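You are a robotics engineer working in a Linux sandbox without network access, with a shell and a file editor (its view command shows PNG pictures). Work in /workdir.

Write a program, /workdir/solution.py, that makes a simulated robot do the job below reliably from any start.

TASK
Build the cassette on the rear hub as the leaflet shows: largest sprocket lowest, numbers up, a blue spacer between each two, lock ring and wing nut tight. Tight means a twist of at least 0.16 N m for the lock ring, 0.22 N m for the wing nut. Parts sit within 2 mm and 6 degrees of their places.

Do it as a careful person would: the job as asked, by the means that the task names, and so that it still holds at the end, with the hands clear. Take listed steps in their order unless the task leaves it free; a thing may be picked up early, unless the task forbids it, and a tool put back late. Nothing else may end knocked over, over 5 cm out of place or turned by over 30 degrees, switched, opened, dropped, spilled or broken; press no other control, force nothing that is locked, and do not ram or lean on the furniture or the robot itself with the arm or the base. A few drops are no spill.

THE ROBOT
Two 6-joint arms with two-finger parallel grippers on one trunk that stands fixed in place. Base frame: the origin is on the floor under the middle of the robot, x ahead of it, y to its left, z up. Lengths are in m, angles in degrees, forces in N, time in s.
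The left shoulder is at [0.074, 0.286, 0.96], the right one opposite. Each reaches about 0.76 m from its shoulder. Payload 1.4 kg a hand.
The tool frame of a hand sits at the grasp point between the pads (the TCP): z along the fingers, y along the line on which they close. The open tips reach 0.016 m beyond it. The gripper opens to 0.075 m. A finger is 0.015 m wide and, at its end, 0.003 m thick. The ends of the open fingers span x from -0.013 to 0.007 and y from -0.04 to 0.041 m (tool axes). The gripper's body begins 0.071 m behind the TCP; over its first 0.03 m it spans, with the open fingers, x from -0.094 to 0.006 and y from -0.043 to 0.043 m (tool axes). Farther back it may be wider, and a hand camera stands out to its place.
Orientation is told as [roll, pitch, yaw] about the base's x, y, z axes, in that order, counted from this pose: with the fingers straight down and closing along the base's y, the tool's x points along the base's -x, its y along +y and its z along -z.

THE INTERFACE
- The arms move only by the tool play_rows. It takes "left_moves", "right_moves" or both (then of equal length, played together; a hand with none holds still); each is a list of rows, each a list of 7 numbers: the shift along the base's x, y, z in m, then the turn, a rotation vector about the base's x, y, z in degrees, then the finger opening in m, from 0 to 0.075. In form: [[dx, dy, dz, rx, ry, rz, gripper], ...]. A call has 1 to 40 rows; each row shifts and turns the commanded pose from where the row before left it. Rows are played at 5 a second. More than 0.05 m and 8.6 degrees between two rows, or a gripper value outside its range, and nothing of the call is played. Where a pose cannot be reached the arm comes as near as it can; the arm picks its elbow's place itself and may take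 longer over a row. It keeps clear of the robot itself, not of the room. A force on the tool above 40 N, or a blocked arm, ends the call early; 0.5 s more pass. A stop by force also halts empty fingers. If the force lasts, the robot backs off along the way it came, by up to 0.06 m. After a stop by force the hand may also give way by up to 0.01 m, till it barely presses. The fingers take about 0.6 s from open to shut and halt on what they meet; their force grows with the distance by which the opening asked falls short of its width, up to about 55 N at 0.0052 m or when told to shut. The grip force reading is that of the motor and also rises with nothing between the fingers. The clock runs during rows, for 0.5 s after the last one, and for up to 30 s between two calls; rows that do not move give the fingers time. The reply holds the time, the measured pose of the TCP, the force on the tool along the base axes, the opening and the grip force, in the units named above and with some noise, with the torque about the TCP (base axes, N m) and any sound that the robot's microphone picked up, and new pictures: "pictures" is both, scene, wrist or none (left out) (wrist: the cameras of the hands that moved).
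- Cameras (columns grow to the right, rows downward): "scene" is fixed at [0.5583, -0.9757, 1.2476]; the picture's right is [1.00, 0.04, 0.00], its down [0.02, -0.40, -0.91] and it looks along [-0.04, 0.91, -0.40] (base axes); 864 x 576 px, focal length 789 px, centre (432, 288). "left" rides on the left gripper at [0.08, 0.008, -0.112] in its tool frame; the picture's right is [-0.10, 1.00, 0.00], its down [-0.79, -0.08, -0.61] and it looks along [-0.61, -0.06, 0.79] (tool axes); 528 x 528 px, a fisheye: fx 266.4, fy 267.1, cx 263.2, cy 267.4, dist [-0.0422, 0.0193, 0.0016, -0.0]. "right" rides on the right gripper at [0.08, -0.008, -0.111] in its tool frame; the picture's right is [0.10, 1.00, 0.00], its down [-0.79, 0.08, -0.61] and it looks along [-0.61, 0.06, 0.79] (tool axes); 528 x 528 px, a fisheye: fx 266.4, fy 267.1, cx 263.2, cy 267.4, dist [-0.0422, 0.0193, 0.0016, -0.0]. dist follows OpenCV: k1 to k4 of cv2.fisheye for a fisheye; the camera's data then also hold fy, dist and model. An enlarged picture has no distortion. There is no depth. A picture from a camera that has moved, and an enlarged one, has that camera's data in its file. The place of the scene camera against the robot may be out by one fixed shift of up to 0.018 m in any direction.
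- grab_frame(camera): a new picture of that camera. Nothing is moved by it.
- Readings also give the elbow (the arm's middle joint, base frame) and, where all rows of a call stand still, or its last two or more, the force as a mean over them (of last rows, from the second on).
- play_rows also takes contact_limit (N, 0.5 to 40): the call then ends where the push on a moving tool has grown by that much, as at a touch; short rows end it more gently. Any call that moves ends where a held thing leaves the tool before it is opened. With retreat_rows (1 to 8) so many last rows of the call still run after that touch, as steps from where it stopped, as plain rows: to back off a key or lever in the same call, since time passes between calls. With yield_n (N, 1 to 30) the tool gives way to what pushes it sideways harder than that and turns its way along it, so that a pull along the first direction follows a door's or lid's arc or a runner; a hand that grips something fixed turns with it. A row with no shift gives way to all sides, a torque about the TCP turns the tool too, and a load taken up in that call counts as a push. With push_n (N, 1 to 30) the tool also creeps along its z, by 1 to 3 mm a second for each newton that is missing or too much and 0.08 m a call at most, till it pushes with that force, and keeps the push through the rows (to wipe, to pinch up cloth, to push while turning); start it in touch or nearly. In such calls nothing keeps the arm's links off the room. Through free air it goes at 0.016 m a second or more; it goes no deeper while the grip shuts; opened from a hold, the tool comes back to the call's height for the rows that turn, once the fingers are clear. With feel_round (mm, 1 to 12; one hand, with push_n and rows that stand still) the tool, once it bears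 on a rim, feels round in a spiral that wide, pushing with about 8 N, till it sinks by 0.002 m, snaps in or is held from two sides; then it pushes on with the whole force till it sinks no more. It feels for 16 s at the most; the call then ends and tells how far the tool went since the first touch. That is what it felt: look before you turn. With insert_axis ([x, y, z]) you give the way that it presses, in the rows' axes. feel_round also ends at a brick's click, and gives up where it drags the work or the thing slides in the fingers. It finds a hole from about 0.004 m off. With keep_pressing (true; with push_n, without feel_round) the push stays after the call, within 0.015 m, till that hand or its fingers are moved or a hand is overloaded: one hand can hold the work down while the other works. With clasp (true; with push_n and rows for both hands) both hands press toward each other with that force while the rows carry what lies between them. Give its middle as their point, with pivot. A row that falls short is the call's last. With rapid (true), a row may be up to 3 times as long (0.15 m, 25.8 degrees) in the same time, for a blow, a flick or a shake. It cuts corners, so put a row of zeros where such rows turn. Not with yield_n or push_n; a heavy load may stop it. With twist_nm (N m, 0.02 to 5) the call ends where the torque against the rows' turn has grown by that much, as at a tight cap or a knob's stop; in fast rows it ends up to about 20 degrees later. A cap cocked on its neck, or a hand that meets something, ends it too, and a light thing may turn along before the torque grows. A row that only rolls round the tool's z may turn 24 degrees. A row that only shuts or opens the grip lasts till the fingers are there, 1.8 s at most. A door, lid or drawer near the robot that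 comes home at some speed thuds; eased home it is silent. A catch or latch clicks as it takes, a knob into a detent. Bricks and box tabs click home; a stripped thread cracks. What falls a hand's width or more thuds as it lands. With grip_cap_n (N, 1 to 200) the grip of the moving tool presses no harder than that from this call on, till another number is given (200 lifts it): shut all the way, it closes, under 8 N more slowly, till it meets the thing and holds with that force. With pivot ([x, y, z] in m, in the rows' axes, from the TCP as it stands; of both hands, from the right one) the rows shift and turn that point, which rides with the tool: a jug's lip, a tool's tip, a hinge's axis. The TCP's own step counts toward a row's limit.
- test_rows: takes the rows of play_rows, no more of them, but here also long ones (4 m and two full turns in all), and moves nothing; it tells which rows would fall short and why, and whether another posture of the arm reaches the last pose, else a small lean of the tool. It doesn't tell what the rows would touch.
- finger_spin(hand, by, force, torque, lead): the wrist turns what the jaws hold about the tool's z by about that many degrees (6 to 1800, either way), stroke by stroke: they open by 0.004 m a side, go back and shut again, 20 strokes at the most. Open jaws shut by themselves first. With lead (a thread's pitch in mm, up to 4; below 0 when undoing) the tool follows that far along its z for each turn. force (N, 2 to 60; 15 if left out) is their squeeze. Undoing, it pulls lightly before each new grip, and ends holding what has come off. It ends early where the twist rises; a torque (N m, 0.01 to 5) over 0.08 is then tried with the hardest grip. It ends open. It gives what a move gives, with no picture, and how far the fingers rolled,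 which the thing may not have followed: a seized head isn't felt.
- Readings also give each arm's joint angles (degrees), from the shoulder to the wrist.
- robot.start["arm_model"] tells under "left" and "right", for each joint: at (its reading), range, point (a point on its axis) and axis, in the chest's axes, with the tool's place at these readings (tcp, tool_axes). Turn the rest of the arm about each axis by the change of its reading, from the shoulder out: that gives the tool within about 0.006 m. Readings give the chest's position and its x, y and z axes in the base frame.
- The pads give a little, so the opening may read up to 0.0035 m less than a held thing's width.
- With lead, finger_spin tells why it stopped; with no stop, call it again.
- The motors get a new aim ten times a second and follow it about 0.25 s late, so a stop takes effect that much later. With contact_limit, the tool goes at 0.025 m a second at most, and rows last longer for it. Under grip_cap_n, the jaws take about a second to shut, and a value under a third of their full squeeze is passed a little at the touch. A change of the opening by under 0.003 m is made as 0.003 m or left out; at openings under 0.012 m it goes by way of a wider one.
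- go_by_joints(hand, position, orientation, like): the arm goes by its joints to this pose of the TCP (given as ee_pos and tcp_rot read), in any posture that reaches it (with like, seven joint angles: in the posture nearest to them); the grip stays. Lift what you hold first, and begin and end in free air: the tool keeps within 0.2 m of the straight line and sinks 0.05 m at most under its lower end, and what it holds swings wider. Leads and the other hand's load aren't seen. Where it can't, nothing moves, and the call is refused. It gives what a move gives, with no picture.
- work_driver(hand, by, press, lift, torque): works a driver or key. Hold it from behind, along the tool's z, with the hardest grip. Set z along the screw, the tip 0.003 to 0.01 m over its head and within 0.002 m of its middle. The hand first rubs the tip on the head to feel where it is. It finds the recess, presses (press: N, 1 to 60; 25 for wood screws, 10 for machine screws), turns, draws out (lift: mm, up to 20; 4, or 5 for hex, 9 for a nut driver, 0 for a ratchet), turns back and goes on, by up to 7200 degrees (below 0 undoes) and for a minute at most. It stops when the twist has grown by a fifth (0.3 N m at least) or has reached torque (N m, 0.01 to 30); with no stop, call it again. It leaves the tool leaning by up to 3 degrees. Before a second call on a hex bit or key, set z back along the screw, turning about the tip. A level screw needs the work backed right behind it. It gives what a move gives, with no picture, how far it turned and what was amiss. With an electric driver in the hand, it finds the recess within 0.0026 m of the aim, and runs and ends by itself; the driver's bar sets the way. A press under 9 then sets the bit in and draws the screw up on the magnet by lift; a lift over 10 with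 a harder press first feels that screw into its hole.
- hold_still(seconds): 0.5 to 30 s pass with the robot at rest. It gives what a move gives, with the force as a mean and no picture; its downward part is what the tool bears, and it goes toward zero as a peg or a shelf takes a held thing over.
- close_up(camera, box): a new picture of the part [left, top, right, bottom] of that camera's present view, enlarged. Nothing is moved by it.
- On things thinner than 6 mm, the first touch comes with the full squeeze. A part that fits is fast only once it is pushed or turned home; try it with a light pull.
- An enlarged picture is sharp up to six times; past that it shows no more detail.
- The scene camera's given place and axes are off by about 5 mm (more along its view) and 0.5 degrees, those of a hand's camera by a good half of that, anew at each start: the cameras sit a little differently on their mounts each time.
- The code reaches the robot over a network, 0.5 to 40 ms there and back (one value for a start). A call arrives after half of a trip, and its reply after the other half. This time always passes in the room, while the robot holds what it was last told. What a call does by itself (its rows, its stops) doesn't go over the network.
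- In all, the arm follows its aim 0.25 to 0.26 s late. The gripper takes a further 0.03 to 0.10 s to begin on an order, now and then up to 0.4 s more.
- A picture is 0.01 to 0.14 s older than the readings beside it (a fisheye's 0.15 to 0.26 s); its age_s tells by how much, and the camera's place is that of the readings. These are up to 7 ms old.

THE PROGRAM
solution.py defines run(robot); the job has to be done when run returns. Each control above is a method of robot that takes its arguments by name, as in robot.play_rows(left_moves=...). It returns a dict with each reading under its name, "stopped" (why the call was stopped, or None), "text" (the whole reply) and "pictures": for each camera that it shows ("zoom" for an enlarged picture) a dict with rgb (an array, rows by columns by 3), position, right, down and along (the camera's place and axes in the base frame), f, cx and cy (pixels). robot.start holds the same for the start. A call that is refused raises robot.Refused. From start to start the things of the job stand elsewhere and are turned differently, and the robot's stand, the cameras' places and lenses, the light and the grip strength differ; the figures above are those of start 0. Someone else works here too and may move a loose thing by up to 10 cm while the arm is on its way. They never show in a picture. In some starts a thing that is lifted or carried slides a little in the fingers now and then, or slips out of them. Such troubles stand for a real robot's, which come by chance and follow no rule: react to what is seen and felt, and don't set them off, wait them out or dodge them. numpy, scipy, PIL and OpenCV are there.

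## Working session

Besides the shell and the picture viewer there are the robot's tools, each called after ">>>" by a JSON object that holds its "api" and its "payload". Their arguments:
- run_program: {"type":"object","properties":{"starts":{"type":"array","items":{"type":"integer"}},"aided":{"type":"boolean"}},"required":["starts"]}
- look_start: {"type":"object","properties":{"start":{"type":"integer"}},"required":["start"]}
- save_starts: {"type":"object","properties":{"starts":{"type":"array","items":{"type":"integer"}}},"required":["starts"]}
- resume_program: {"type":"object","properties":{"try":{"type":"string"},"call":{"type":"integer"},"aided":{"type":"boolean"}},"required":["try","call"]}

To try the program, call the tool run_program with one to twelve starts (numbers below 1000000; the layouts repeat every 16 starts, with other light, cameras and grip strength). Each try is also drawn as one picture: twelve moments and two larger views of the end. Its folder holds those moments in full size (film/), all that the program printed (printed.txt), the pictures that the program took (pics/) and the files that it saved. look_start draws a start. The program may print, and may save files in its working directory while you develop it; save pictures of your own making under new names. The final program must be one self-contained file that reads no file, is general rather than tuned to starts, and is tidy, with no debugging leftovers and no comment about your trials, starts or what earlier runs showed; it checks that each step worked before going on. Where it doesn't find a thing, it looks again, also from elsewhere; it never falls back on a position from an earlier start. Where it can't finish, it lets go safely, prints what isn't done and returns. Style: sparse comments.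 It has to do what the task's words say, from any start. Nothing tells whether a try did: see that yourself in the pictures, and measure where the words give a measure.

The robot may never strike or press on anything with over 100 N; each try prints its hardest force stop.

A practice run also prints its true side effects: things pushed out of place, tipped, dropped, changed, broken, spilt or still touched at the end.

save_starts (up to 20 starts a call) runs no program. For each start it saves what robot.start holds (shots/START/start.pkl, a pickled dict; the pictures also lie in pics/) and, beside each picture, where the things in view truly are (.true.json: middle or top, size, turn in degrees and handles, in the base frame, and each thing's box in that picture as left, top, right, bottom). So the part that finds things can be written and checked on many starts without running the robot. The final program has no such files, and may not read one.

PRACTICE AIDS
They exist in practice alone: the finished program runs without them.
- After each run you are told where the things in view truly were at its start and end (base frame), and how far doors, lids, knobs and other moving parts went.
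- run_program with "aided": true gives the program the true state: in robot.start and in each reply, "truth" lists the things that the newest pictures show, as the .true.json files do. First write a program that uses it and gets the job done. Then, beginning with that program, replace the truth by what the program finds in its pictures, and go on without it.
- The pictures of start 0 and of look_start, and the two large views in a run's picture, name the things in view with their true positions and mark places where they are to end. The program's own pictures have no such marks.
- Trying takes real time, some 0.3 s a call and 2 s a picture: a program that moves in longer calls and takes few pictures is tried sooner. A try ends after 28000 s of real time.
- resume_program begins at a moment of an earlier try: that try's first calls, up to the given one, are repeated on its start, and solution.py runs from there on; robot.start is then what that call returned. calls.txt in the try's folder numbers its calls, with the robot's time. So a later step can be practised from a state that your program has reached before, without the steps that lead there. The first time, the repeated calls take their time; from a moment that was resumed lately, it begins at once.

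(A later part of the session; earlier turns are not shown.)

>>> {"api": "run_program", "payload": {"starts": [416,417,419,421,422,423,427,429,424,426,428,431], "aided": true}}

```text
start 416: the program ran to its end; ended at 2373 s after 2006 calls; force stops 0; side effects: none; picture: runs/047_start416/film.png
truly, at the start (base frame, m): rear hub middle [0.544, 0.0, 0.829], turned -90.0 degrees; spoke guard middle [0.65, 0.346, 0.762], turned -88.0 degrees; thirty-two tooth sprocket middle [0.655, 0.186, 0.762], turned -88.0 degrees; spacer middle [0.535, -0.211, 0.764], turned -90.0 degrees; twenty-eight tooth sprocket middle [0.49, 0.346, 0.762], turned -88.0 degrees; spacer middle [0.535, -0.291, 0.764], turned -90.0 degrees; twenty-four tooth sprocket middle [0.489, 0.181, 0.762], turned -88.0 degrees; spacer middle [0.435, -0.126, 0.764], turned -90.0 degrees; twenty-one tooth sprocket middle [0.618, -0.137, 0.762], turned -90.0 degrees; spacer middle [0.46, -0.196, 0.764], turned -90.0 degrees; eighteen tooth sprocket middle [0.622, -0.367, 0.762], turned -90.0 degrees; spacer middle [0.468, -0.266, 0.764], turned -90.0 degrees; sixteen tooth sprocket middle [0.625, -0.255, 0.762], turned -90.0 degrees; spacer middle [0.455, -0.336, 0.764], turned -90.0 degrees; fourteen tooth sprocket middle [0.512, -0.127, 0.762], turned -90.0 degrees; spacer middle [0.388, -0.181, 0.764], turned -90.0 degrees
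truly, at the end (base frame, m): rear hub middle [0.545, 0.0, 0.829], turned -90.0 degrees; spoke guard middle [0.544, 0.0, 0.853], turned -106.0 degrees; thirty-two tooth sprocket middle [0.544, 0.002, 0.855], turned -90.0 degrees; twenty-eight tooth sprocket middle [0.544, 0.001, 0.86], turned -90.0 degrees; spacer middle [0.545, -0.001, 0.876], turned -62.0 degrees; twenty-four tooth sprocket middle [0.544, 0.001, 0.864], turned -51.0 degrees; spacer middle [0.545, -0.001, 0.872], turned -71.0 degrees; twenty-one tooth sprocket middle [0.543, 0.0, 0.869], turned -12.0 degrees; spacer middle [0.545, -0.001, 0.867], turned -71.0 degrees; eighteen tooth sprocket middle [0.543, -0.001, 0.874], turned 29.0 degrees; spacer middle [0.545, -0.001, 0.885], turned -72.0 degrees; sixteen tooth sprocket middle [0.544, 0.001, 0.878], turned -52.0 degrees; spacer middle [0.545, -0.001, 0.881], turned -53.0 degrees; fourteen tooth sprocket middle [0.545, 0.001, 0.883], turned -91.0 degrees; spacer middle [0.544, -0.001, 0.857], turned -82.0 degrees; twelve tooth sprocket middle [0.544, 0.0, 0.888], turned -50.0 degrees

start 417: the program ran to its end; ended at 2626 s after 1861 calls; force stops 0; side effects: none; picture: runs/047_start417/film.png
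truly, at the start (base frame, m): rear hub middle [0.54, 0.05, 0.829], turned -90.0 degrees; spoke guard middle [0.581, 0.41, 0.762], turned -96.0 degrees; thirty-two tooth sprocket middle [0.564, 0.251, 0.762], turned -96.0 degrees; spacer middle [0.539, -0.162, 0.764], turned -89.0 degrees; twenty-eight tooth sprocket middle [0.423, 0.432, 0.762], turned -96.0 degrees; spacer middle [0.539, -0.242, 0.764], turned -89.0 degrees; twenty-four tooth sprocket middle [0.399, 0.269, 0.762], turned -96.0 degrees; spacer middle [0.438, -0.078, 0.764], turned -89.0 degrees; twenty-one tooth sprocket middle [0.621, -0.087, 0.762], turned -89.0 degrees; spacer middle [0.463, -0.147, 0.764], turned -89.0 degrees; eighteen tooth sprocket middle [0.627, -0.317, 0.762], turned -89.0 degrees; spacer middle [0.472, -0.217, 0.764], turned -89.0 degrees; sixteen tooth sprocket middle [0.629, -0.205, 0.762], turned -89.0 degrees; spacer middle [0.46, -0.288, 0.764], turned -89.0 degrees; fourteen tooth sprocket middle [0.515, -0.078, 0.762], turned -89.0 degrees; spacer middle [0.391, -0.133, 0.764], turned -89.0 degrees
truly, at the end (base frame, m): rear hub middle [0.536, 0.049, 0.829], turned -87.0 degrees; spoke guard middle [0.537, 0.049, 0.853], turned -101.0 degrees; thirty-two tooth sprocket middle [0.537, 0.051, 0.855], turned -86.0 degrees; spacer middle [0.537, 0.048, 0.872], turned -67.0 degrees; twenty-eight tooth sprocket middle [0.536, 0.051, 0.86], turned -87.0 degrees; spacer middle [0.537, 0.049, 0.881], turned -23.0 degrees; twenty-four tooth sprocket middle [0.536, 0.051, 0.864], turned -87.0 degrees; spacer middle [0.537, 0.049, 0.876], turned -78.0 degrees; twenty-one tooth sprocket middle [0.535, 0.049, 0.869], turned -7.0 degrees; spacer middle [0.537, 0.049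, 0.867], turned -69.0 degrees; eighteen tooth sprocket middle [0.535, 0.049, 0.874], turned -7.0 degrees; spacer middle [0.537, 0.049, 0.862], turned -59.0 degrees; sixteen tooth sprocket middle [0.536, 0.05, 0.878], turned -87.0 degrees; spacer middle [0.537, 0.049, 0.885], turned -46.0 degrees; fourteen tooth sprocket middle [0.536, 0.05, 0.883], turned -86.0 degrees; spacer middle [0.537, 0.048, 0.857], turned -66.0 degrees

start 419: the program ran to its end; ended at 2091 s after 1525 calls; force stops 0; side effects: none; picture: runs/047_start419/film.png
truly, at the start (base frame, m): rear hub middle [0.49, 0.15, 0.829], turned -90.0 degrees; spoke guard middle [0.591, 0.484, 0.762], turned -89.0 degrees; thirty-two tooth sprocket middle [0.595, 0.324, 0.762], turned -89.0 degrees; spacer middle [0.507, -0.067, 0.764], turned -93.0 degrees; twenty-eight tooth sprocket middle [0.432, 0.485, 0.762], turned -89.0 degrees; spacer middle [0.503, -0.146, 0.764], turned -93.0 degrees; twenty-four tooth sprocket middle [0.43, 0.32, 0.762], turned -89.0 degrees; spacer middle [0.412, 0.024, 0.764], turned -93.0 degrees; twenty-one tooth sprocket middle [0.594, 0.003, 0.762], turned -93.0 degrees; spacer middle [0.433, -0.048, 0.764], turned -93.0 degrees; eighteen tooth sprocket middle [0.585, -0.227, 0.762], turned -93.0 degrees; spacer middle [0.437, -0.118, 0.764], turned -93.0 degrees; sixteen tooth sprocket middle [0.594, -0.116, 0.762], turned -93.0 degrees; spacer middle [0.42, -0.187, 0.764], turned -93.0 degrees; fourteen tooth sprocket middle [0.489, 0.018, 0.762], turned -93.0 degrees; spacer middle [0.362, -0.029, 0.764], turned -93.0 degrees
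truly, at the end (base frame, m): rear hub middle [0.49, 0.149, 0.829], turned -90.0 degrees; spoke guard middle [0.49, 0.15, 0.853], turned -108.0 degrees; thirty-two tooth sprocket middle [0.491, 0.151, 0.855], turned -130.0 degrees; twenty-eight tooth sprocket middle [0.49, 0.151, 0.86], turned -90.0 degrees; spacer middle [0.49, 0.149, 0.885], turned -71.0 degrees; twenty-four tooth sprocket middle [0.491, 0.15, 0.864], turned -170.0 degrees; spacer middle [0.49, 0.149, 0.872], turned -72.0 degrees; twenty-one tooth sprocket middle [0.49, 0.151, 0.869], turned -91.0 degrees; spacer middle [0.49, 0.149, 0.876], turned -73.0 degrees; eighteen tooth sprocket middle [0.49, 0.151, 0.874], turned -90.0 degrees; spacer middle [0.49, 0.149, 0.867], turned -67.0 degrees; sixteen tooth sprocket middle [0.489, 0.15, 0.878], turned -51.0 degrees; spacer middle [0.49, 0.149, 0.862], turned -65.0 degrees; fourteen tooth sprocket middle [0.49, 0.151, 0.883], turned -91.0 degrees; spacer middle [0.49, 0.149, 0.857], turned -63.0 degrees; twelve tooth sprocket middle [0.489, 0.15, 0.888], turned -51.0 degrees

start 421: the program ran to its end; ended at 2153 s after 1922 calls; force stops 0; side effects: none; picture: runs/047_start421/film.png
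truly, at the start (base frame, m): rear hub middle [0.438, 0.152, 0.829], turned -88.0 degrees; spoke guard middle [0.568, 0.498, 0.762], turned -90.0 degrees; thirty-two tooth sprocket middle [0.569, 0.338, 0.762], turned -90.0 degrees; spacer middle [0.435, -0.061, 0.764], turned -90.0 degrees; twenty-eight tooth sprocket middle [0.409, 0.503, 0.762], turned -90.0 degrees; spacer middle [0.435, -0.141, 0.764], turned -90.0 degrees; twenty-four tooth sprocket middle [0.403, 0.338, 0.762], turned -90.0 degrees; spacer middle [0.335, 0.024, 0.764], turned -90.0 degrees; twenty-one tooth sprocket middle [0.518, 0.013, 0.762], turned -90.0 degrees; spacer middle [0.36, -0.046, 0.764], turned -90.0 degrees; eighteen tooth sprocket middle [0.522, -0.217, 0.762], turned -90.0 degrees; spacer middle [0.368, -0.116, 0.764], turned -90.0 degrees; sixteen tooth sprocket middle [0.525, -0.105, 0.762], turned -90.0 degrees; spacer middle [0.355, -0.186, 0.764], turned -90.0 degrees; fourteen tooth sprocket middle [0.412, 0.023, 0.762], turned -90.0 degrees; spacer middle [0.288, -0.031, 0.764], turned -90.0 degrees
truly, at the end (base frame, m): rear hub middle [0.438, 0.152, 0.829], turned -88.0 degrees; spoke guard middle [0.438, 0.152, 0.853], turned -106.0 degrees; thirty-two tooth sprocket middle [0.438, 0.154, 0.855], turned -88.0 degrees; spacer middle [0.438, 0.151, 0.872], turned -68.0 degrees; twenty-eight tooth sprocket middle [0.438, 0.153, 0.86], turned -89.0 degrees; spacer middle [0.439, 0.151, 0.867], turned -60.0 degrees; twenty-four tooth sprocket middle [0.438, 0.153, 0.864], turned -88.0 degrees; spacer middle [0.438, 0.151, 0.885], turned -68.0 degrees; twenty-one tooth sprocket middle [0.438, 0.153, 0.869], turned -89.0 degrees; spacer middle [0.439, 0.151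, 0.876], turned -60.0 degrees; eighteen tooth sprocket middle [0.437, 0.152, 0.874], turned -9.0 degrees; spacer middle [0.439, 0.151, 0.862], turned -61.0 degrees; sixteen tooth sprocket middle [0.438, 0.153, 0.878], turned -48.0 degrees; spacer middle [0.439, 0.151, 0.857], turned -49.0 degrees; fourteen tooth sprocket middle [0.438, 0.153, 0.883], turned -89.0 degrees; spacer middle [0.439, 0.151, 0.881], turned -58.0 degrees

start 422: the program ran to its end; ended at 1431 s after 1227 calls; force stops 0; side effects: none; picture: runs/047_start422/film.png
truly, at the start (base frame, m): rear hub middle [0.575, 0.15, 0.829], turned 164.0 degrees; spoke guard middle [0.583, 0.476, 0.762], turned -95.0 degrees; thirty-two tooth sprocket middle [0.57, 0.316, 0.762], turned -95.0 degrees; spacer middle [0.557, -0.064, 0.764], turned -90.0 degrees; twenty-eight tooth sprocket middle [0.425, 0.494, 0.762], turned -95.0 degrees; spacer middle [0.558, -0.144, 0.764], turned -90.0 degrees; twenty-four tooth sprocket middle [0.404, 0.33, 0.762], turned -95.0 degrees; spacer middle [0.457, 0.02, 0.764], turned -90.0 degrees; twenty-one tooth sprocket middle [0.64, 0.01, 0.762], turned -90.0 degrees; spacer middle [0.482, -0.05, 0.764], turned -90.0 degrees; eighteen tooth sprocket middle [0.645, -0.22, 0.762], turned -90.0 degrees; spacer middle [0.49, -0.12, 0.764], turned -90.0 degrees; sixteen tooth sprocket middle [0.647, -0.108, 0.762], turned -90.0 degrees; spacer middle [0.478, -0.19, 0.764], turned -90.0 degrees; fourteen tooth sprocket middle [0.534, 0.019, 0.762], turned -90.0 degrees; spacer middle [0.41, -0.035, 0.764], turned -90.0 degrees
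truly, at the end (base frame, m): rear hub middle [0.575, 0.149, 0.829], turned 164.0 degrees; spoke guard middle [0.575, 0.149, 0.853], turned -116.0 degrees; thirty-two tooth sprocket middle [0.575, 0.151, 0.855], turned -116.0 degrees; twenty-eight tooth sprocket middle [0.576, 0.151, 0.86], turned -116.0 degrees; spacer middle [0.557, -0.144, 0.764], turned -90.0 degrees; twenty-four tooth sprocket middle [0.575, 0.15, 0.864], turned -115.0 degrees; twenty-one tooth sprocket middle [0.575, 0.15, 0.869], turned -116.0 degrees; spacer middle [0.575, 0.148, 0.876], turned -67.0 degrees; eighteen tooth sprocket middle [0.574, 0.15, 0.874], turned -76.0 degrees; spacer middle [0.575, 0.148, 0.867], turned -67.0 degrees; sixteen tooth sprocket middle [0.725, -0.117, 0.745], turned -106.0 degrees; spacer middle [0.478, -0.19, 0.764], turned -90.0 degrees; fourteen tooth sprocket middle [0.533, 0.019, 0.762], turned -90.0 degrees; spacer middle [0.575, 0.148, 0.857], turned -67.0 degrees; twelve tooth sprocket middle [0.547, -0.228, 0.762], turned -90.0 degrees; axle sleeve middle [0.341, -0.157, 0.753], turned 82.0 degrees

start 423: the program ran to its end; ended at 1982 s after 1670 calls; force stops 0; side effects: none; picture: runs/047_start423/film.png
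truly, at the start (base frame, m): rear hub middle [0.39, 0.15, 0.829], turned -90.0 degrees; spoke guard middle [0.429, 0.489, 0.762], turned -99.0 degrees; thirty-two tooth sprocket middle [0.406, 0.331, 0.762], turned -99.0 degrees; spacer middle [0.424, -0.062, 0.764], turned -92.0 degrees; twenty-eight tooth sprocket middle [0.272, 0.517, 0.762], turned -99.0 degrees; spacer middle [0.421, -0.142, 0.764], turned -92.0 degrees; twenty-four tooth sprocket middle [0.241, 0.355, 0.762], turned -99.0 degrees; spacer middle [0.327, 0.026, 0.764], turned -92.0 degrees; twenty-one tooth sprocket middle [0.509, 0.009, 0.762], turned -92.0 degrees; spacer middle [0.349, -0.045, 0.764], turned -92.0 degrees; eighteen tooth sprocket middle [0.506, -0.221, 0.762], turned -92.0 degrees; spacer middle [0.355, -0.115, 0.764], turned -92.0 degrees; sixteen tooth sprocket middle [0.512, -0.109, 0.762], turned -92.0 degrees; spacer middle [0.34, -0.184, 0.764], turned -92.0 degrees; fourteen tooth sprocket middle [0.403, 0.022, 0.762], turned -92.0 degrees; spacer middle [0.278, -0.027, 0.764], turned -92.0 degrees
truly, at the end (base frame, m): rear hub middle [0.39, 0.15, 0.829], turned -90.0 degrees; spoke guard middle [0.39, 0.15, 0.853], turned -113.0 degrees; thirty-two tooth sprocket middle [0.39, 0.152, 0.855], turned -89.0 degrees; spacer middle [0.391, 0.149, 0.885], turned -63.0 degrees; twenty-eight tooth sprocket middle [0.392, 0.15, 0.86], turned -169.0 degrees; spacer middle [0.39, 0.149, 0.881], turned -63.0 degrees; twenty-four tooth sprocket middle [0.388, 0.15, 0.864], turned -9.0 degrees; spacer middle [0.39, 0.149, 0.862], turned -61.0 degrees; twenty-one tooth sprocket middle [0.39, 0.151, 0.869], turned -90.0 degrees; spacer middle [0.39, 0.149, 0.876], turned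 -63.0 degrees; eighteen tooth sprocket middle [0.389, 0.15, 0.874], turned -10.0 degrees; spacer middle [0.39, 0.149, 0.867], turned -64.0 degrees; sixteen tooth sprocket middle [0.39, 0.151, 0.878], turned -50.0 degrees; spacer middle [0.39, 0.15, 0.872], turned -55.0 degrees; fourteen tooth sprocket middle [0.39, 0.151, 0.883], turned -90.0 degrees; spacer middle [0.39, 0.15, 0.857], turned -62.0 degrees

start 427: the program ran to its end; ended at 2355 s after 1714 calls; force stops 0; side effects: none; picture: runs/047_start427/film.png
truly, at the start (base frame, m): rear hub middle [0.49, 0.1, 0.829], turned -90.0 degrees; spoke guard middle [0.495, 0.427, 0.762], turned -89.0 degrees; thirty-two tooth sprocket middle [0.498, 0.267, 0.762], turned -89.0 degrees; spacer middle [0.492, -0.11, 0.764], turned -88.0 degrees; twenty-eight tooth sprocket middle [0.336, 0.429, 0.762], turned -89.0 degrees; spacer middle [0.494, -0.19, 0.764], turned -88.0 degrees; twenty-four tooth sprocket middle [0.332, 0.264, 0.762], turned -89.0 degrees; spacer middle [0.39, -0.028, 0.764], turned -88.0 degrees; twenty-one tooth sprocket middle [0.573, -0.034, 0.762], turned -88.0 degrees; spacer middle [0.417, -0.097, 0.764], turned -88.0 degrees; eighteen tooth sprocket middle [0.583, -0.264, 0.762], turned -88.0 degrees; spacer middle [0.426, -0.167, 0.764], turned -88.0 degrees; sixteen tooth sprocket middle [0.583, -0.152, 0.762], turned -88.0 degrees; spacer middle [0.415, -0.237, 0.764], turned -88.0 degrees; fourteen tooth sprocket middle [0.467, -0.027, 0.762], turned -88.0 degrees; spacer middle [0.344, -0.084, 0.764], turned -88.0 degrees
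truly, at the end (base frame, m): rear hub middle [0.49, 0.1, 0.829], turned -90.0 degrees; spoke guard middle [0.49, 0.1, 0.853], turned -97.0 degrees; thirty-two tooth sprocket middle [0.489, 0.101, 0.855], turned -52.0 degrees; spacer middle [0.49, 0.099, 0.876], turned -82.0 degrees; twenty-eight tooth sprocket middle [0.49, 0.101, 0.86], turned -91.0 degrees; spacer middle [0.491, 0.1, 0.881], turned -39.0 degrees; twenty-four tooth sprocket middle [0.489, 0.101, 0.864], turned -50.0 degrees; spacer middle [0.491, 0.099, 0.867], turned -71.0 degrees; twenty-one tooth sprocket middle [0.489, 0.1, 0.869], turned -10.0 degrees; spacer middle [0.49, 0.099, 0.857], turned -70.0 degrees; eighteen tooth sprocket middle [0.489, 0.099, 0.874], turned 29.0 degrees; spacer middle [0.49, 0.099, 0.872], turned -77.0 degrees; sixteen tooth sprocket middle [0.489, 0.101, 0.878], turned -50.0 degrees; spacer middle [0.49, 0.099, 0.885], turned -59.0 degrees; fourteen tooth sprocket middle [0.49, 0.101, 0.883], turned -90.0 degrees; spacer middle [0.49, 0.099, 0.862], turned -70.0 degrees

start 429: the program ran to its end; ended at 2256 s after 1794 calls; force stops 0; side effects: none; picture: runs/047_start429/film.png
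truly, at the start (base frame, m): rear hub middle [0.49, 0.05, 0.829], turned -90.0 degrees; spoke guard middle [0.599, 0.39, 0.762], turned -84.0 degrees; thirty-two tooth sprocket middle [0.615, 0.231, 0.762], turned -84.0 degrees; spacer middle [0.496, -0.159, 0.764], turned -90.0 degrees; twenty-eight tooth sprocket middle [0.44, 0.379, 0.762], turned -84.0 degrees; spacer middle [0.496, -0.239, 0.764], turned -90.0 degrees; twenty-four tooth sprocket middle [0.45, 0.214, 0.762], turned -84.0 degrees; spacer middle [0.395, -0.074, 0.764], turned -90.0 degrees; twenty-one tooth sprocket middle [0.578, -0.085, 0.762], turned -90.0 degrees; spacer middle [0.42, -0.144, 0.764], turned -90.0 degrees; eighteen tooth sprocket middle [0.583, -0.315, 0.762], turned -90.0 degrees; spacer middle [0.429, -0.214, 0.764], turned -90.0 degrees; sixteen tooth sprocket middle [0.586, -0.203, 0.762], turned -90.0 degrees; spacer middle [0.416, -0.284, 0.764], turned -90.0 degrees; fourteen tooth sprocket middle [0.472, -0.076, 0.762], turned -90.0 degrees; spacer middle [0.348, -0.13, 0.764], turned -90.0 degrees
truly, at the end (base frame, m): rear hub middle [0.49, 0.049, 0.829], turned -89.0 degrees; spoke guard middle [0.49, 0.05, 0.853], turned -90.0 degrees; thirty-two tooth sprocket middle [0.49, 0.051, 0.855], turned -91.0 degrees; twenty-eight tooth sprocket middle [0.49, 0.051, 0.86], turned -91.0 degrees; spacer middle [0.49, 0.049, 0.885], turned -58.0 degrees; twenty-four tooth sprocket middle [0.489, 0.051, 0.864], turned -50.0 degrees; spacer middle [0.491, 0.049, 0.862], turned -34.0 degrees; twenty-one tooth sprocket middle [0.489, 0.05, 0.869], turned -10.0 degrees; spacer middle [0.49, 0.049, 0.867], turned -73.0 degrees; eighteen tooth sprocket middle [0.489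, 0.05, 0.874], turned -10.0 degrees; spacer middle [0.49, 0.049, 0.872], turned -60.0 degrees; sixteen tooth sprocket middle [0.49, 0.051, 0.878], turned -90.0 degrees; spacer middle [0.49, 0.049, 0.881], turned -50.0 degrees; fourteen tooth sprocket middle [0.49, 0.05, 0.883], turned -90.0 degrees; spacer middle [0.491, 0.049, 0.857], turned -72.0 degrees; twelve tooth sprocket middle [0.489, 0.05, 0.888], turned -50.0 degrees

start 424: the program ran to its end; ended at 156 s after 181 calls; force stops 0; side effects: none; picture: runs/047_start424/film.png
truly, at the start (base frame, m): rear hub middle [0.44, 0.15, 0.829], turned -90.0 degrees; spoke guard middle [0.501, 0.504, 0.762], turned -86.0 degrees; thirty-two tooth sprocket middle [0.514, 0.345, 0.762], turned -86.0 degrees; spacer middle [0.428, -0.067, 0.764], turned -89.0 degrees; twenty-eight tooth sprocket middle [0.342, 0.497, 0.762], turned -86.0 degrees; spacer middle [0.429, -0.147, 0.764], turned -89.0 degrees; twenty-four tooth sprocket middle [0.348, 0.332, 0.762], turned -86.0 degrees; spacer middle [0.327, 0.017, 0.764], turned -89.0 degrees; twenty-one tooth sprocket middle [0.51, 0.008, 0.762], turned -89.0 degrees; spacer middle [0.353, -0.053, 0.764], turned -89.0 degrees; eighteen tooth sprocket middle [0.516, -0.222, 0.762], turned -89.0 degrees; spacer middle [0.361, -0.122, 0.764], turned -89.0 degrees; sixteen tooth sprocket middle [0.518, -0.11, 0.762], turned -89.0 degrees; spacer middle [0.349, -0.193, 0.764], turned -89.0 degrees; fourteen tooth sprocket middle [0.404, 0.017, 0.762], turned -89.0 degrees; spacer middle [0.28, -0.038, 0.764], turned -89.0 degrees
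truly, at the end (base frame, m): rear hub middle [0.44, 0.15, 0.829], turned -90.0 degrees; spoke guard middle [0.501, 0.504, 0.762], turned -86.0 degrees; thirty-two tooth sprocket middle [0.514, 0.345, 0.762], turned -86.0 degrees; spacer middle [0.428, -0.067, 0.764], turned -89.0 degrees; twenty-eight tooth sprocket middle [0.342, 0.497, 0.762], turned -86.0 degrees; spacer middle [0.429, -0.147, 0.764], turned -89.0 degrees; twenty-four tooth sprocket middle [0.348, 0.332, 0.762], turned -86.0 degrees; spacer middle [0.327, 0.017, 0.764], turned -89.0 degrees; twenty-one tooth sprocket middle [0.51, 0.008, 0.762], turned -89.0 degrees; spacer middle [0.353, -0.053, 0.764], turned -89.0 degrees; eighteen tooth sprocket middle [0.516, -0.222, 0.762], turned -89.0 degrees; spacer middle [0.36, -0.124, 0.765], turned -80.0 degrees; sixteen tooth sprocket middle [0.518, -0.11, 0.762], turned -89.0 degrees; spacer middle [0.349, -0.193, 0.764], turned -89.0 degrees; fourteen tooth sprocket middle [0.404, 0.017, 0.762], turned -89.0 degrees; spacer middle [0.281, -0.038, 0.764], turned -89.0 degrees

start 426: the program ran to its end; ended at 215 s after 222 calls; force stops 0; side effects: cs spacer on the floor; picture: runs/047_start426/film.png
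truly, at the start (base frame, m): rear hub middle [0.54, 0.05, 0.829], turned -90.0 degrees; spoke guard middle [0.589, 0.382, 0.762], turned -88.0 degrees; thirty-two tooth sprocket middle [0.595, 0.222, 0.762], turned -88.0 degrees; spacer middle [0.522, -0.163, 0.764], turned -91.0 degrees; twenty-eight tooth sprocket middle [0.43, 0.382, 0.762], turned -88.0 degrees; spacer middle [0.52, -0.243, 0.764], turned -91.0 degrees; twenty-four tooth sprocket middle [0.429, 0.217, 0.762], turned -88.0 degrees; spacer middle [0.424, -0.076, 0.764], turned -91.0 degrees; twenty-one tooth sprocket middle [0.607, -0.091, 0.762], turned -91.0 degrees; spacer middle [0.447, -0.146, 0.764], turned -91.0 degrees; eighteen tooth sprocket middle [0.605, -0.321, 0.762], turned -91.0 degrees; spacer middle [0.454, -0.217, 0.764], turned -91.0 degrees; sixteen tooth sprocket middle [0.611, -0.21, 0.762], turned -91.0 degrees; spacer middle [0.439, -0.286, 0.764], turned -91.0 degrees; fourteen tooth sprocket middle [0.501, -0.079, 0.762], turned -91.0 degrees; spacer middle [0.376, -0.13, 0.764], turned -91.0 degrees
truly, at the end (base frame, m): rear hub middle [0.54, 0.05, 0.829], turned -90.0 degrees; spoke guard middle [0.589, 0.382, 0.762], turned -88.0 degrees; thirty-two tooth sprocket middle [0.595, 0.222, 0.762], turned -88.0 degrees; spacer middle [0.522, -0.163, 0.764], turned -91.0 degrees; twenty-eight tooth sprocket middle [0.43, 0.382, 0.762], turned -88.0 degrees; spacer middle [0.52, -0.243, 0.764], turned -91.0 degrees; twenty-four tooth sprocket middle [0.429, 0.217, 0.762], turned -88.0 degrees; spacer middle [0.283, 0.741, 0.001], turned 74.0 degrees; twenty-one tooth sprocket middle [0.607, -0.091, 0.762], turned -91.0 degrees; spacer middle [0.447, -0.146,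 0.764], turned -91.0 degrees; eighteen tooth sprocket middle [0.605, -0.321, 0.762], turned -91.0 degrees; spacer middle [0.454, -0.217, 0.764], turned -91.0 degrees; sixteen tooth sprocket middle [0.611, -0.21, 0.762], turned -91.0 degrees; spacer middle [0.439, -0.286, 0.764], turned -91.0 degrees; fourteen tooth sprocket middle [0.501, -0.079, 0.762], turned -91.0 degrees; spacer middle [0.477, 0.021, 0.754], turned -83.0 degrees

start 428: the program ran to its end; ended at 548 s after 405 calls; force stops 0; side effects: none; picture: runs/047_start428/film.png
truly, at the start (base frame, m): rear hub middle [0.54, 0.05, 0.829], turned -90.0 degrees; spoke guard middle [0.565, 0.408, 0.762], turned -90.0 degrees; thirty-two tooth sprocket middle [0.567, 0.249, 0.762], turned -90.0 degrees; spacer middle [0.535, -0.161, 0.764], turned -90.0 degrees; twenty-eight tooth sprocket middle [0.406, 0.413, 0.762], turned -90.0 degrees; spacer middle [0.535, -0.241, 0.764], turned -90.0 degrees; twenty-four tooth sprocket middle [0.401, 0.248, 0.762], turned -90.0 degrees; spacer middle [0.435, -0.076, 0.764], turned -90.0 degrees; twenty-one tooth sprocket middle [0.618, -0.087, 0.762], turned -90.0 degrees; spacer middle [0.46, -0.146, 0.764], turned -90.0 degrees; eighteen tooth sprocket middle [0.622, -0.317, 0.762], turned -90.0 degrees; spacer middle [0.468, -0.216, 0.764], turned -90.0 degrees; sixteen tooth sprocket middle [0.625, -0.205, 0.762], turned -90.0 degrees; spacer middle [0.455, -0.286, 0.764], turned -90.0 degrees; fourteen tooth sprocket middle [0.512, -0.077, 0.762], turned -90.0 degrees; spacer middle [0.388, -0.131, 0.764], turned -90.0 degrees
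truly, at the end (base frame, m): rear hub middle [0.54, 0.05, 0.829], turned -90.0 degrees; spoke guard middle [0.565, 0.408, 0.762], turned -90.0 degrees; thirty-two tooth sprocket middle [0.567, 0.249, 0.762], turned -90.0 degrees; spacer middle [0.535, -0.161, 0.764], turned -90.0 degrees; twenty-eight tooth sprocket middle [0.406, 0.413, 0.762], turned -90.0 degrees; spacer middle [0.535, -0.241, 0.764], turned -90.0 degrees; twenty-four tooth sprocket middle [0.401, 0.248, 0.762], turned -90.0 degrees; spacer middle [0.436, -0.076, 0.764], turned -90.0 degrees; twenty-one tooth sprocket middle [0.619, -0.087, 0.762], turned -90.0 degrees; spacer middle [0.46, -0.146, 0.764], turned -90.0 degrees; eighteen tooth sprocket middle [0.622, -0.317, 0.762], turned -90.0 degrees; spacer middle [0.468, -0.216, 0.764], turned -90.0 degrees; sixteen tooth sprocket middle [0.625, -0.205, 0.762], turned -90.0 degrees; spacer middle [0.455, -0.286, 0.764], turned -90.0 degrees; fourteen tooth sprocket middle [0.521, -0.063, 0.76], turned -58.0 degrees; spacer middle [0.388, -0.131, 0.764], turned -90.0 degrees

start 431: the program ran to its end; ended at 206 s after 216 calls; force stops 0; side effects: none; picture: runs/047_start431/film.png
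truly, at the start (base frame, m): rear hub middle [0.49, 0.2, 0.829], turned -90.0 degrees; spoke guard middle [0.517, 0.523, 0.762], turned -92.0 degrees; thirty-two tooth sprocket middle [0.513, 0.363, 0.762], turned -92.0 degrees; spacer middle [0.485, -0.011, 0.764], turned -90.0 degrees; twenty-eight tooth sprocket middle [0.359, 0.533, 0.762], turned -92.0 degrees; spacer middle [0.485, -0.091, 0.764], turned -90.0 degrees; twenty-four tooth sprocket middle [0.347, 0.368, 0.762], turned -92.0 degrees; spacer middle [0.385, 0.074, 0.764], turned -90.0 degrees; twenty-one tooth sprocket middle [0.568, 0.063, 0.762], turned -90.0 degrees; spacer middle [0.41, 0.004, 0.764], turned -90.0 degrees; eighteen tooth sprocket middle [0.572, -0.167, 0.762], turned -90.0 degrees; spacer middle [0.418, -0.066, 0.764], turned -90.0 degrees; sixteen tooth sprocket middle [0.575, -0.055, 0.762], turned -90.0 degrees; spacer middle [0.405, -0.136, 0.764], turned -90.0 degrees; fourteen tooth sprocket middle [0.462, 0.073, 0.762], turned -90.0 degrees; spacer middle [0.338, 0.019, 0.764], turned -90.0 degrees
truly, at the end (base frame, m): rear hub middle [0.49, 0.2, 0.829], turned -90.0 degrees; spoke guard middle [0.517, 0.523, 0.762], turned -92.0 degrees; thirty-two tooth sprocket middle [0.513, 0.363, 0.762], turned -92.0 degrees; spacer middle [0.485, -0.011, 0.764], turned -90.0 degrees; twenty-eight tooth sprocket middle [0.359, 0.533, 0.762], turned -92.0 degrees; spacer middle [0.485, -0.091, 0.764], turned -90.0 degrees; twenty-four tooth sprocket middle [0.347, 0.368, 0.762], turned -92.0 degrees; spacer middle [0.384, 0.074, 0.764], turned -91.0 degrees; twenty-one tooth sprocket middle [0.568, 0.063, 0.762], turned -90.0 degrees; spacer middle [0.411, 0.004, 0.764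], turned -91.0 degrees; eighteen tooth sprocket middle [0.572, -0.167, 0.762], turned -90.0 degrees; spacer middle [0.418, -0.066, 0.764], turned -90.0 degrees; sixteen tooth sprocket middle [0.575, -0.055, 0.762], turned -90.0 degrees; spacer middle [0.405, -0.136, 0.764], turned -90.0 degrees; fourteen tooth sprocket middle [0.456, 0.074, 0.762], turned -93.0 degrees; spacer middle [0.338, 0.019, 0.764], turned -90.0 degrees
```

```bash
cd /workdir && ls runs | tail -14 && grep RESULT runs/047_*/log.txt; python3 s2.py 047 | cut -c1-220 | head -150
```

```text
046_start413
046_start414
047_start416
047_start417
047_start419
047_start421
047_start422
047_start423
047_start424
047_start426
047_start427
047_start428
047_start429
047_start431
runs/047_start416/log.txt:[p708 2364.3s] RESULT 19
runs/047_start417/log.txt:[p376 2618.6s] RESULT 20
runs/047_start419/log.txt:[p322 2084.4s] RESULT 20
runs/047_start421/log.txt:[p612 2144.5s] RESULT 19
runs/047_start422/log.txt:[p313 1418.5s] RESULT 11
runs/047_start423/log.txt:[p351 1969.2s] RESULT 19
runs/047_start424/log.txt:[p111 148.2s] RESULT 0
runs/047_start426/log.txt:[p94 210.2s] RESULT 0
runs/047_start427/log.txt:[p364 2347.1s] RESULT 20
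runs/047_start428/log.txt:[p203 532.2s] RESULT 0
runs/047_start429/log.txt:[p411 2246.8s] RESULT 19
runs/047_start431/log.txt:[p117 193.8s] RESULT 0
416 l44 S S l40 S S r44 S l40 S S r44 S l44 S S r44 S r44 S S l44 S r44 S S r44 S r44 S r44 S r44 S r44 S r44 S r44 S r64 m S r44 m S r64 <LOST> <NOFIND> <NOFIND> <NOFIND> 
  RESULT 19
417 l36 S S l36 S S l36 S l36 S S r48 S l36 S m S l40 S r48 S S r48 m S r48 S m m m m S l36 S r48 S r48 S r72 <moved> l40 S r48 m S r48 S r48 S l40 S r64 <moved> r76 <moved> r88 S l36 m S r40 m S r48 S 
  RESULT 20
419 l32 S S l28 S <the 32-tooth sprocket is caugh> S S l20 S l28 S S l44 S l28 S S l32 S r52 S S l20 S r52 S S l20 S r52 m S l36 S l24 S l48 S r52 m S l24 S l24 S l20 S l48 S 
  RESULT 20
421 l28 S S l28 S S l32 S l28 S S l24 S l28 S S l36 S l28 S S l24 S r48 S S l16 m S r48 S l16 S l16 S l16 S r48 m m S l16 S r68 S l16 S r64 <keep> r64 m m <LOST> <NOFIND> <NOFIND> <NOFIND> 
  RESULT 19
422 l36 S <notin> S S l36 S <the 32-tooth sprocket is caugh> S l36 S l36 S S l36 S l36 S <the 24-tooth sprocket is caugh> S S l40 S l48 S S l44 S r40 S S l36 S r40 <missed> r40 <missed> r52 <gone> r68 <missed> r72 <moved
  RESULT 11
423 l28 S S l28 S S l16 S l28 S S l16 S l28 S m m S l20 S l28 S S l32 S r40 S S l16 S r40 m S l36 S l16 S l20 S r40 m S l16 S l20 S l16 m S r64 <keep> r76 <LOST> r64 <keep> r76 <keep> r88 <keep> r64 <keep> r88 <keep> r76
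  RESULT 19
424 r84 
  DROP wing nut@p61 <NOFIND> !!ValueError: <<run_path>.Tall object at 0x7f01ddba2190> is no 
  RESULT 0
426 l36 
  DROP spacer@p63 l36 
  DROP spacer@p78 l36 !!ValueError: <<run_path>.Part object at 0x7f1312537980> is no 
  RESULT 0
427 l28 S S l28 S S l28 S l28 S S l24 S l28 S S l24 S r44 S S l40 S r48 <LOST> r44 S S l40 S r48 S r48 S l24 S l24 m S r48 S r48 m S l28 S l40 S l24 S r40 S 
  RESULT 20
428 l40 
  DROP 14T@p65 l36 <LOST> l36 <missed> l28 <gone> r48 
  DROP 14T@p108 <NOARM> <NOARM> GAVEUP !!ValueError: <<run_path>.Sprocket object at 0x7fbe4a1063f0> i 
  RESULT 0
429 l28 S S l28 S S l28 S l28 S m S l28 <keep> l28 <missed> l28 S l28 S m S l36 S r40 S m S r40 S r40 S S r40 S r40 S r40 S r60 S r40 S r40 S r40 S l36 m S r40 <gone> r36 m S l28 S r36 m m m m S <the wing nut is not on i
  RESULT 19
431 l16 
  DROP lock ring@p53 l16 
  DROP lock ring@p66 <NOFIND> !!ValueError: <<run_path>.Part object at 0x7faf2e6328a0> is no 
  RESULT 0
```

```bash
cd /workdir && wc -l src/*.py && cat exp/e24.py && cat mk.sh && cat devhead.py 2>/dev/null | head -120
```

```text
  165 src/a_kin.py
  335 src/b_vision.py
  224 src/c_parts.py
  209 src/d_arm.py
   77 src/e_room.py
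  217 src/f_bench.py
   89 src/g_hold.py
  242 src/h_job.py
  108 src/i_fit.py
  119 src/j_wide.py
   82 src/k_screw.py
  137 src/m_build.py
 2004 total
class Done(Exception): pass
class Dropper(Builder):
    drops = 0
    def bring(self):
        arm = self.arm; arm.rest_aim()
        if self.drops:
            Builder.bring(self); log('RECOVERED', self.part.name)
        if self.drops == 2:
            raise Done
        self.drops += 1
        goal = self.tool_for(self.at(ABOVE)) if self.drops == 1 else self.first_tool.shifted(ABOVE * Z) if arm is self.first_arm else (self.source @ self.hold.tool).shifted(ABOVE * Z)
        if self.drops == 1: self.first_tool, self.first_arm = self.source @ self.hold.tool, arm
        way = self.room(arm).route(arm, goal)
        if way is not None:
            k = max(2, int(len(way) * self.rng.uniform(0.1, 0.9)))
            arm.follow(way[:k])
        log('DROP', self.part.name, 0, 0, brief(arm.pose @ self.held))
        arm.grip(self.hold.opening + 0.012); arm.grip(0.004)
        raise Failed('dropped')
    def survey(self, parts, near=None):
        if near is None: return Builder.survey(self, parts)
        for again in range(2):
            for cell in sorted(CELLS, key=lambda cell: norm(cell - near))[:3]:
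                if self.part.pose is None: self.scan(cell, [self.part], again)
        if self.part.pose is None: log('TROUBLE cannot find'); raise Done
def drop_loop(robot, n):
    b = Dropper(robot); b.rng = np.random.default_rng(n)
    b.survey(b.parts); checkpoint(b, 'p0')
    order = {10: [2, 15, 16, 19, 3, 13, 17, 9, 18, 1, 4], 12: [13, 2, 19, 16, 11, 5, 15, 18, 4, 17, 3], 15: [16, 19, 15, 2, 7, 17, 13, 1, 4, 18, 5], 8: [19, 13, 2, 16, 3, 15, 17, 4, 11, 1, 18]}[n]
    for p in [b.parts[k] for k in order]:
        b.parts.remove(p); b.parts.insert(0, p); b.drops = 0
        if p.pose is None: b.last_seen = b.hub.p
        try: b.mount(p); log('ON HUB', p.name); b.built.clear()
        except Done: pass
        except Failed as t: log('GAVE UP', p.name, t)
        if len(b.arm.load):
            arm = b.arm; side = SIDE[arm.name]
            try: b.go(arm, Pose([0.27, 0.70 * side, 0.83], attitude(62 * side, 25)))
            except Failed as t: log('TROUBLE', t)
            arm.release(OPEN); b.park(arm)
        b.parts.remove(p); checkpoint(b, 'q')
        if robot.clock > 2700: break
def run(robot):
    robot=dev_start(robot); b=restore(Builder) if CK else Builder(robot)
    try:
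        if not CK and layout(robot) in (10, 12, 15, 8): return drop_loop(robot, layout(robot))
        if b.hub is None: b.survey(b.parts)
        for p in b.parts[len(b.built):]:
            checkpoint(b,'p%d'%len(b.built))
            b.mount(p)
        checkpoint(b,'p%d'%len(b.built))
    except Exception: log(traceback.format_exc())
    log('RESULT',len(b.built))
    b.stand_back()
#!/bin/sh
# mk.sh exp.py [checkpoint files] : build an experiment solution
cd /workdir; cat src/[a-x]_*.py devhead.py "$1" > solution.py; shift
for f in "$@"; do echo "CK.append('$(base64 -w0 $f)')" >> solution.py; done
python3 -c "import ast;ast.parse(open('solution.py').read())"


# ---- dev helpers
import pickle, io, sys, base64, zlib, time, traceback
np.set_printoptions(precision=2, suppress=True, linewidth=200)
T0 = time.time(); LIMIT = 9600; _known = {}; _first = {}
_log = open('log.txt', 'w'); _pics = {}; _keepalive = []
class Counting:
    def __init__(self, robot): self.__dict__.update(r=robot, n=0, k=0, clock=0, start=robot.start, Refused=robot.Refused, last=None)
    def __getattr__(self, name):
        f = getattr(self.r, name)
        def call(**k):
            if time.time() - T0 > LIMIT and not _keepalive: _keepalive.append(1); raise RuntimeError('out of real time')
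            self.n += 1; r = f(**k); self.clock = r.get('clock', self.clock); self.last = r
            for p in (r.get('pictures') or {}).values(): self.k += 1; _pics[id(p['rgb'])] = (self.k, p['rgb'])
            for old in list(_pics)[:-30]: del _pics[old]
            for t in r.get('truth') or []:
                c = np.array(t['centre']); known = _known.setdefault(t['name'], [])
                if (c[2] < .785 or 'hub' in t['name']) and not any(norm(c - k) < .005 for k in known):
                    if self.clock > 50 and not any(abs(c[2] - .763) < .003 and _first.get(t['name'], 0) < (7 if t['name'] == 'spacer' else 1) for _ in [0]): log('TRUTH', t['name'], c * 1000, t.get('yaw'))
                    known.append(c); _first[t['name']] = _first.get(t['name'], 0) + 1
            if r.get('stopped'): log('   STOPPED', name, r['stopped'])
            if 'ound' in r.get('text', '') and 'sound' in r.get('text', '').lower(): log('   SOUND', [l for l in r['text'].split('\n') if 'sound' in l.lower()])
            return r
        return call
ROBOT = None
def log(*a): print('[p%d %.1fs]' % (ROBOT.k, ROBOT.clock) if ROBOT else '', *a, file=_log, flush=True)
def brief(p): return '%s yaw %.1f tilt %s' % (p.p * 1000, p.yaw, rotvec(swing(Z, p.R[:, 2]))[:2])
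class Pk(pickle.Pickler):
    def persistent_id(self, o):
        if isinstance(o, type) and globals().get(o.__name__) is o: return ('cls', o.__name__)
        if isinstance(o, Counting): return ('robot', 0)
        if isinstance(o, np.ndarray) and o.ndim == 3 and o.dtype == np.uint8: return ('pic', _pics.get(id(o), (0,))[0])
_recf = open('rec.pkl', 'wb'); _rec = Pk(_recf)
def record(tag, **k):
    d = dict(tag=tag, n=ROBOT.n, **k); _rec.dump(d); _recf.flush()
_locate = locate
def locate(views, shape, guess, *a, **k):
    f = _locate(views, shape, guess, *a, **k)
    fr = sys._getframe(1); record('locate', where=fr.f_code.co_name + '<' + fr.f_back.f_code.co_name, views=[slim(v) for v in views], shape=shape, guess=guess, a=a, k=k, pose=f.pose, score=f.score)
    return f
def slim(v):
    d = dict(v.__dict__); d['rgb'] = _pics.get(id(v.rgb), (0,))[0]; d.pop('smooth'); return d
def dev_start(robot):
    global ROBOT
    ROBOT = Counting(robot); return ROBOT
def true_pose(robot, name):
    t = [t for t in robot.start['truth'] if name in t['name']][0]
    return flat([*t['centre'][:2], t['foot_top_z'][0]], t['yaw'])
def state(b):
    for p in b.parts: log('   ', p.name, brief(p.pose) if p.pose is not None else None)
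    log('    hub', brief(b.hub) if b.hub is not None else None, [a.offset[3:] for a in b.arms.values()])
def dump_state(b, name='state.pkl'):
    d = dict(parts=[None if p.pose is None else (p.pose.p, p.pose.R) for p in b.parts], hub=None if b.hub is None else (b.hub.p, b.hub.R), built=len(b.built),
             arms={n: dict(base=a.base, offset=a.offset, tilt_info=a.tilt_info, tilt_sum=a.tilt_sum, mount=(a.mount.p, a.mount.R), given=(a.given_mount.p, a.given_mount.R), mount_score=a.mount_score,
                           lens={k: v for k, v in a.lens.items() if k != 'rgb'}, read=(a.read.p, a.read.R), aim=(a.aim.p, a.aim.R), opening=a.opening, width=a.width) for n, a in b.arms.items()}, n=ROBOT.n)
    pickle.dump(d, open(name, 'wb'))
DEV_EYE = False
class Ck(pickle.Pickler):
    def persistent_id(self, o):
        if isinstance(o, type) and globals().get(o.__name__) is o: return ('cls', o.__name__)
        if isinstance(o, Counting): return ('robot', 0)
        if isinstance(o, Part): return ('part', self.parts.index(o))
        if isinstance(o, np.ndarray) and o.ndim == 3 and o.dtype == np.uint8: return ('zeros', o.shape)
def checkpoint(b, tag):
    f = io.BytesIO(); p = Ck(f); p.parts = b.parts
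    p.dump((b.__dict__, [(q.pose, (q.disturbed, q.place)) for q in b.parts], ROBOT.n))
    open('ck_%d_%s.pkl' % (ROBOT.n, tag.replace(' ', '')), 'wb').write(f.getvalue()); log('CK', ROBOT.n, tag)
def restore(cls, data=None):
    best = None
    for k, c in enumerate([data] if data else [base64.b64decode(c) for c in CK]):
        parts = all_parts()
        class U(pickle.Unpickler):
            def persistent_load(self, k): return {'cls': lambda: globals()[k[1]], 'robot': lambda: ROBOT, 'part': lambda: parts[k[1]], 'zeros': lambda: np.zeros(k[1], np.uint8)}[k[0]]()
        d, ps, n = U(io.BytesIO(c)).load()
        e = sum(norm(a.read.p - ROBOT.start[h + '_ee_pos']) for h, a in d['arms'].items())
        if best is None or e < best[0]: best = e, d, ps, n, parts
    e, d, ps, n, parts = best
    b = cls(RealStart(d)); b.__dict__.update(d)
    for q, (pose, (q.disturbed, q.place)) in zip(parts, ps): q.pose = pose
    ROBOT.n = n; ROBOT.k = int('zoom' in (ROBOT.start.get('pictures') or {})); ROBOT.clock = ROBOT.start.get('clock', 0)
    return b
class RealStart:
    def __init__(self, d):
        self.start = dict(ROBOT.start, pictures={h: a.lens for h, a in d['arms'].items()})
        self.start.setdefault('chest position', np.zeros(3)); self.start.setdefault('chest axes', np.eye(3))
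        for h in HANDS:
            for k, v in (('_tcp_rot', [0, 0, 0]), ('_ee_pos', [.3, 0, 1]), ('_width', .07), ('_wrist_force', [0] * 3), ('_wrist_torque', [0] * 3)): self.start.setdefault(h + k, v)
CK = []
def layout(robot):
    L = {0: [0.65, 0.346], 1: [0.581, 0.41], 2: [0.584, 0.533], 3: [0.591, 0.484], 4: [0.491, 0.475], 5: [0.568, 0.498], 6: [0.583, 0.476], 7: [0.429, 0.489], 8: [0.501, 0.504], 9: [0.562, 0.437], 10: [0.589, 0.382], 11: [0.495, 0.427], 12: [0.565, 0.408], 13: [0.599, 0.39], 14: [0.563, 0.388], 15: [0.517, 0.523]}
    g = [t for t in robot.start['truth'] if 'guard' in t['name']][0]['centre'][:2]
    return min(L, key=lambda k: norm(np.subtract(L[k], g)))
```

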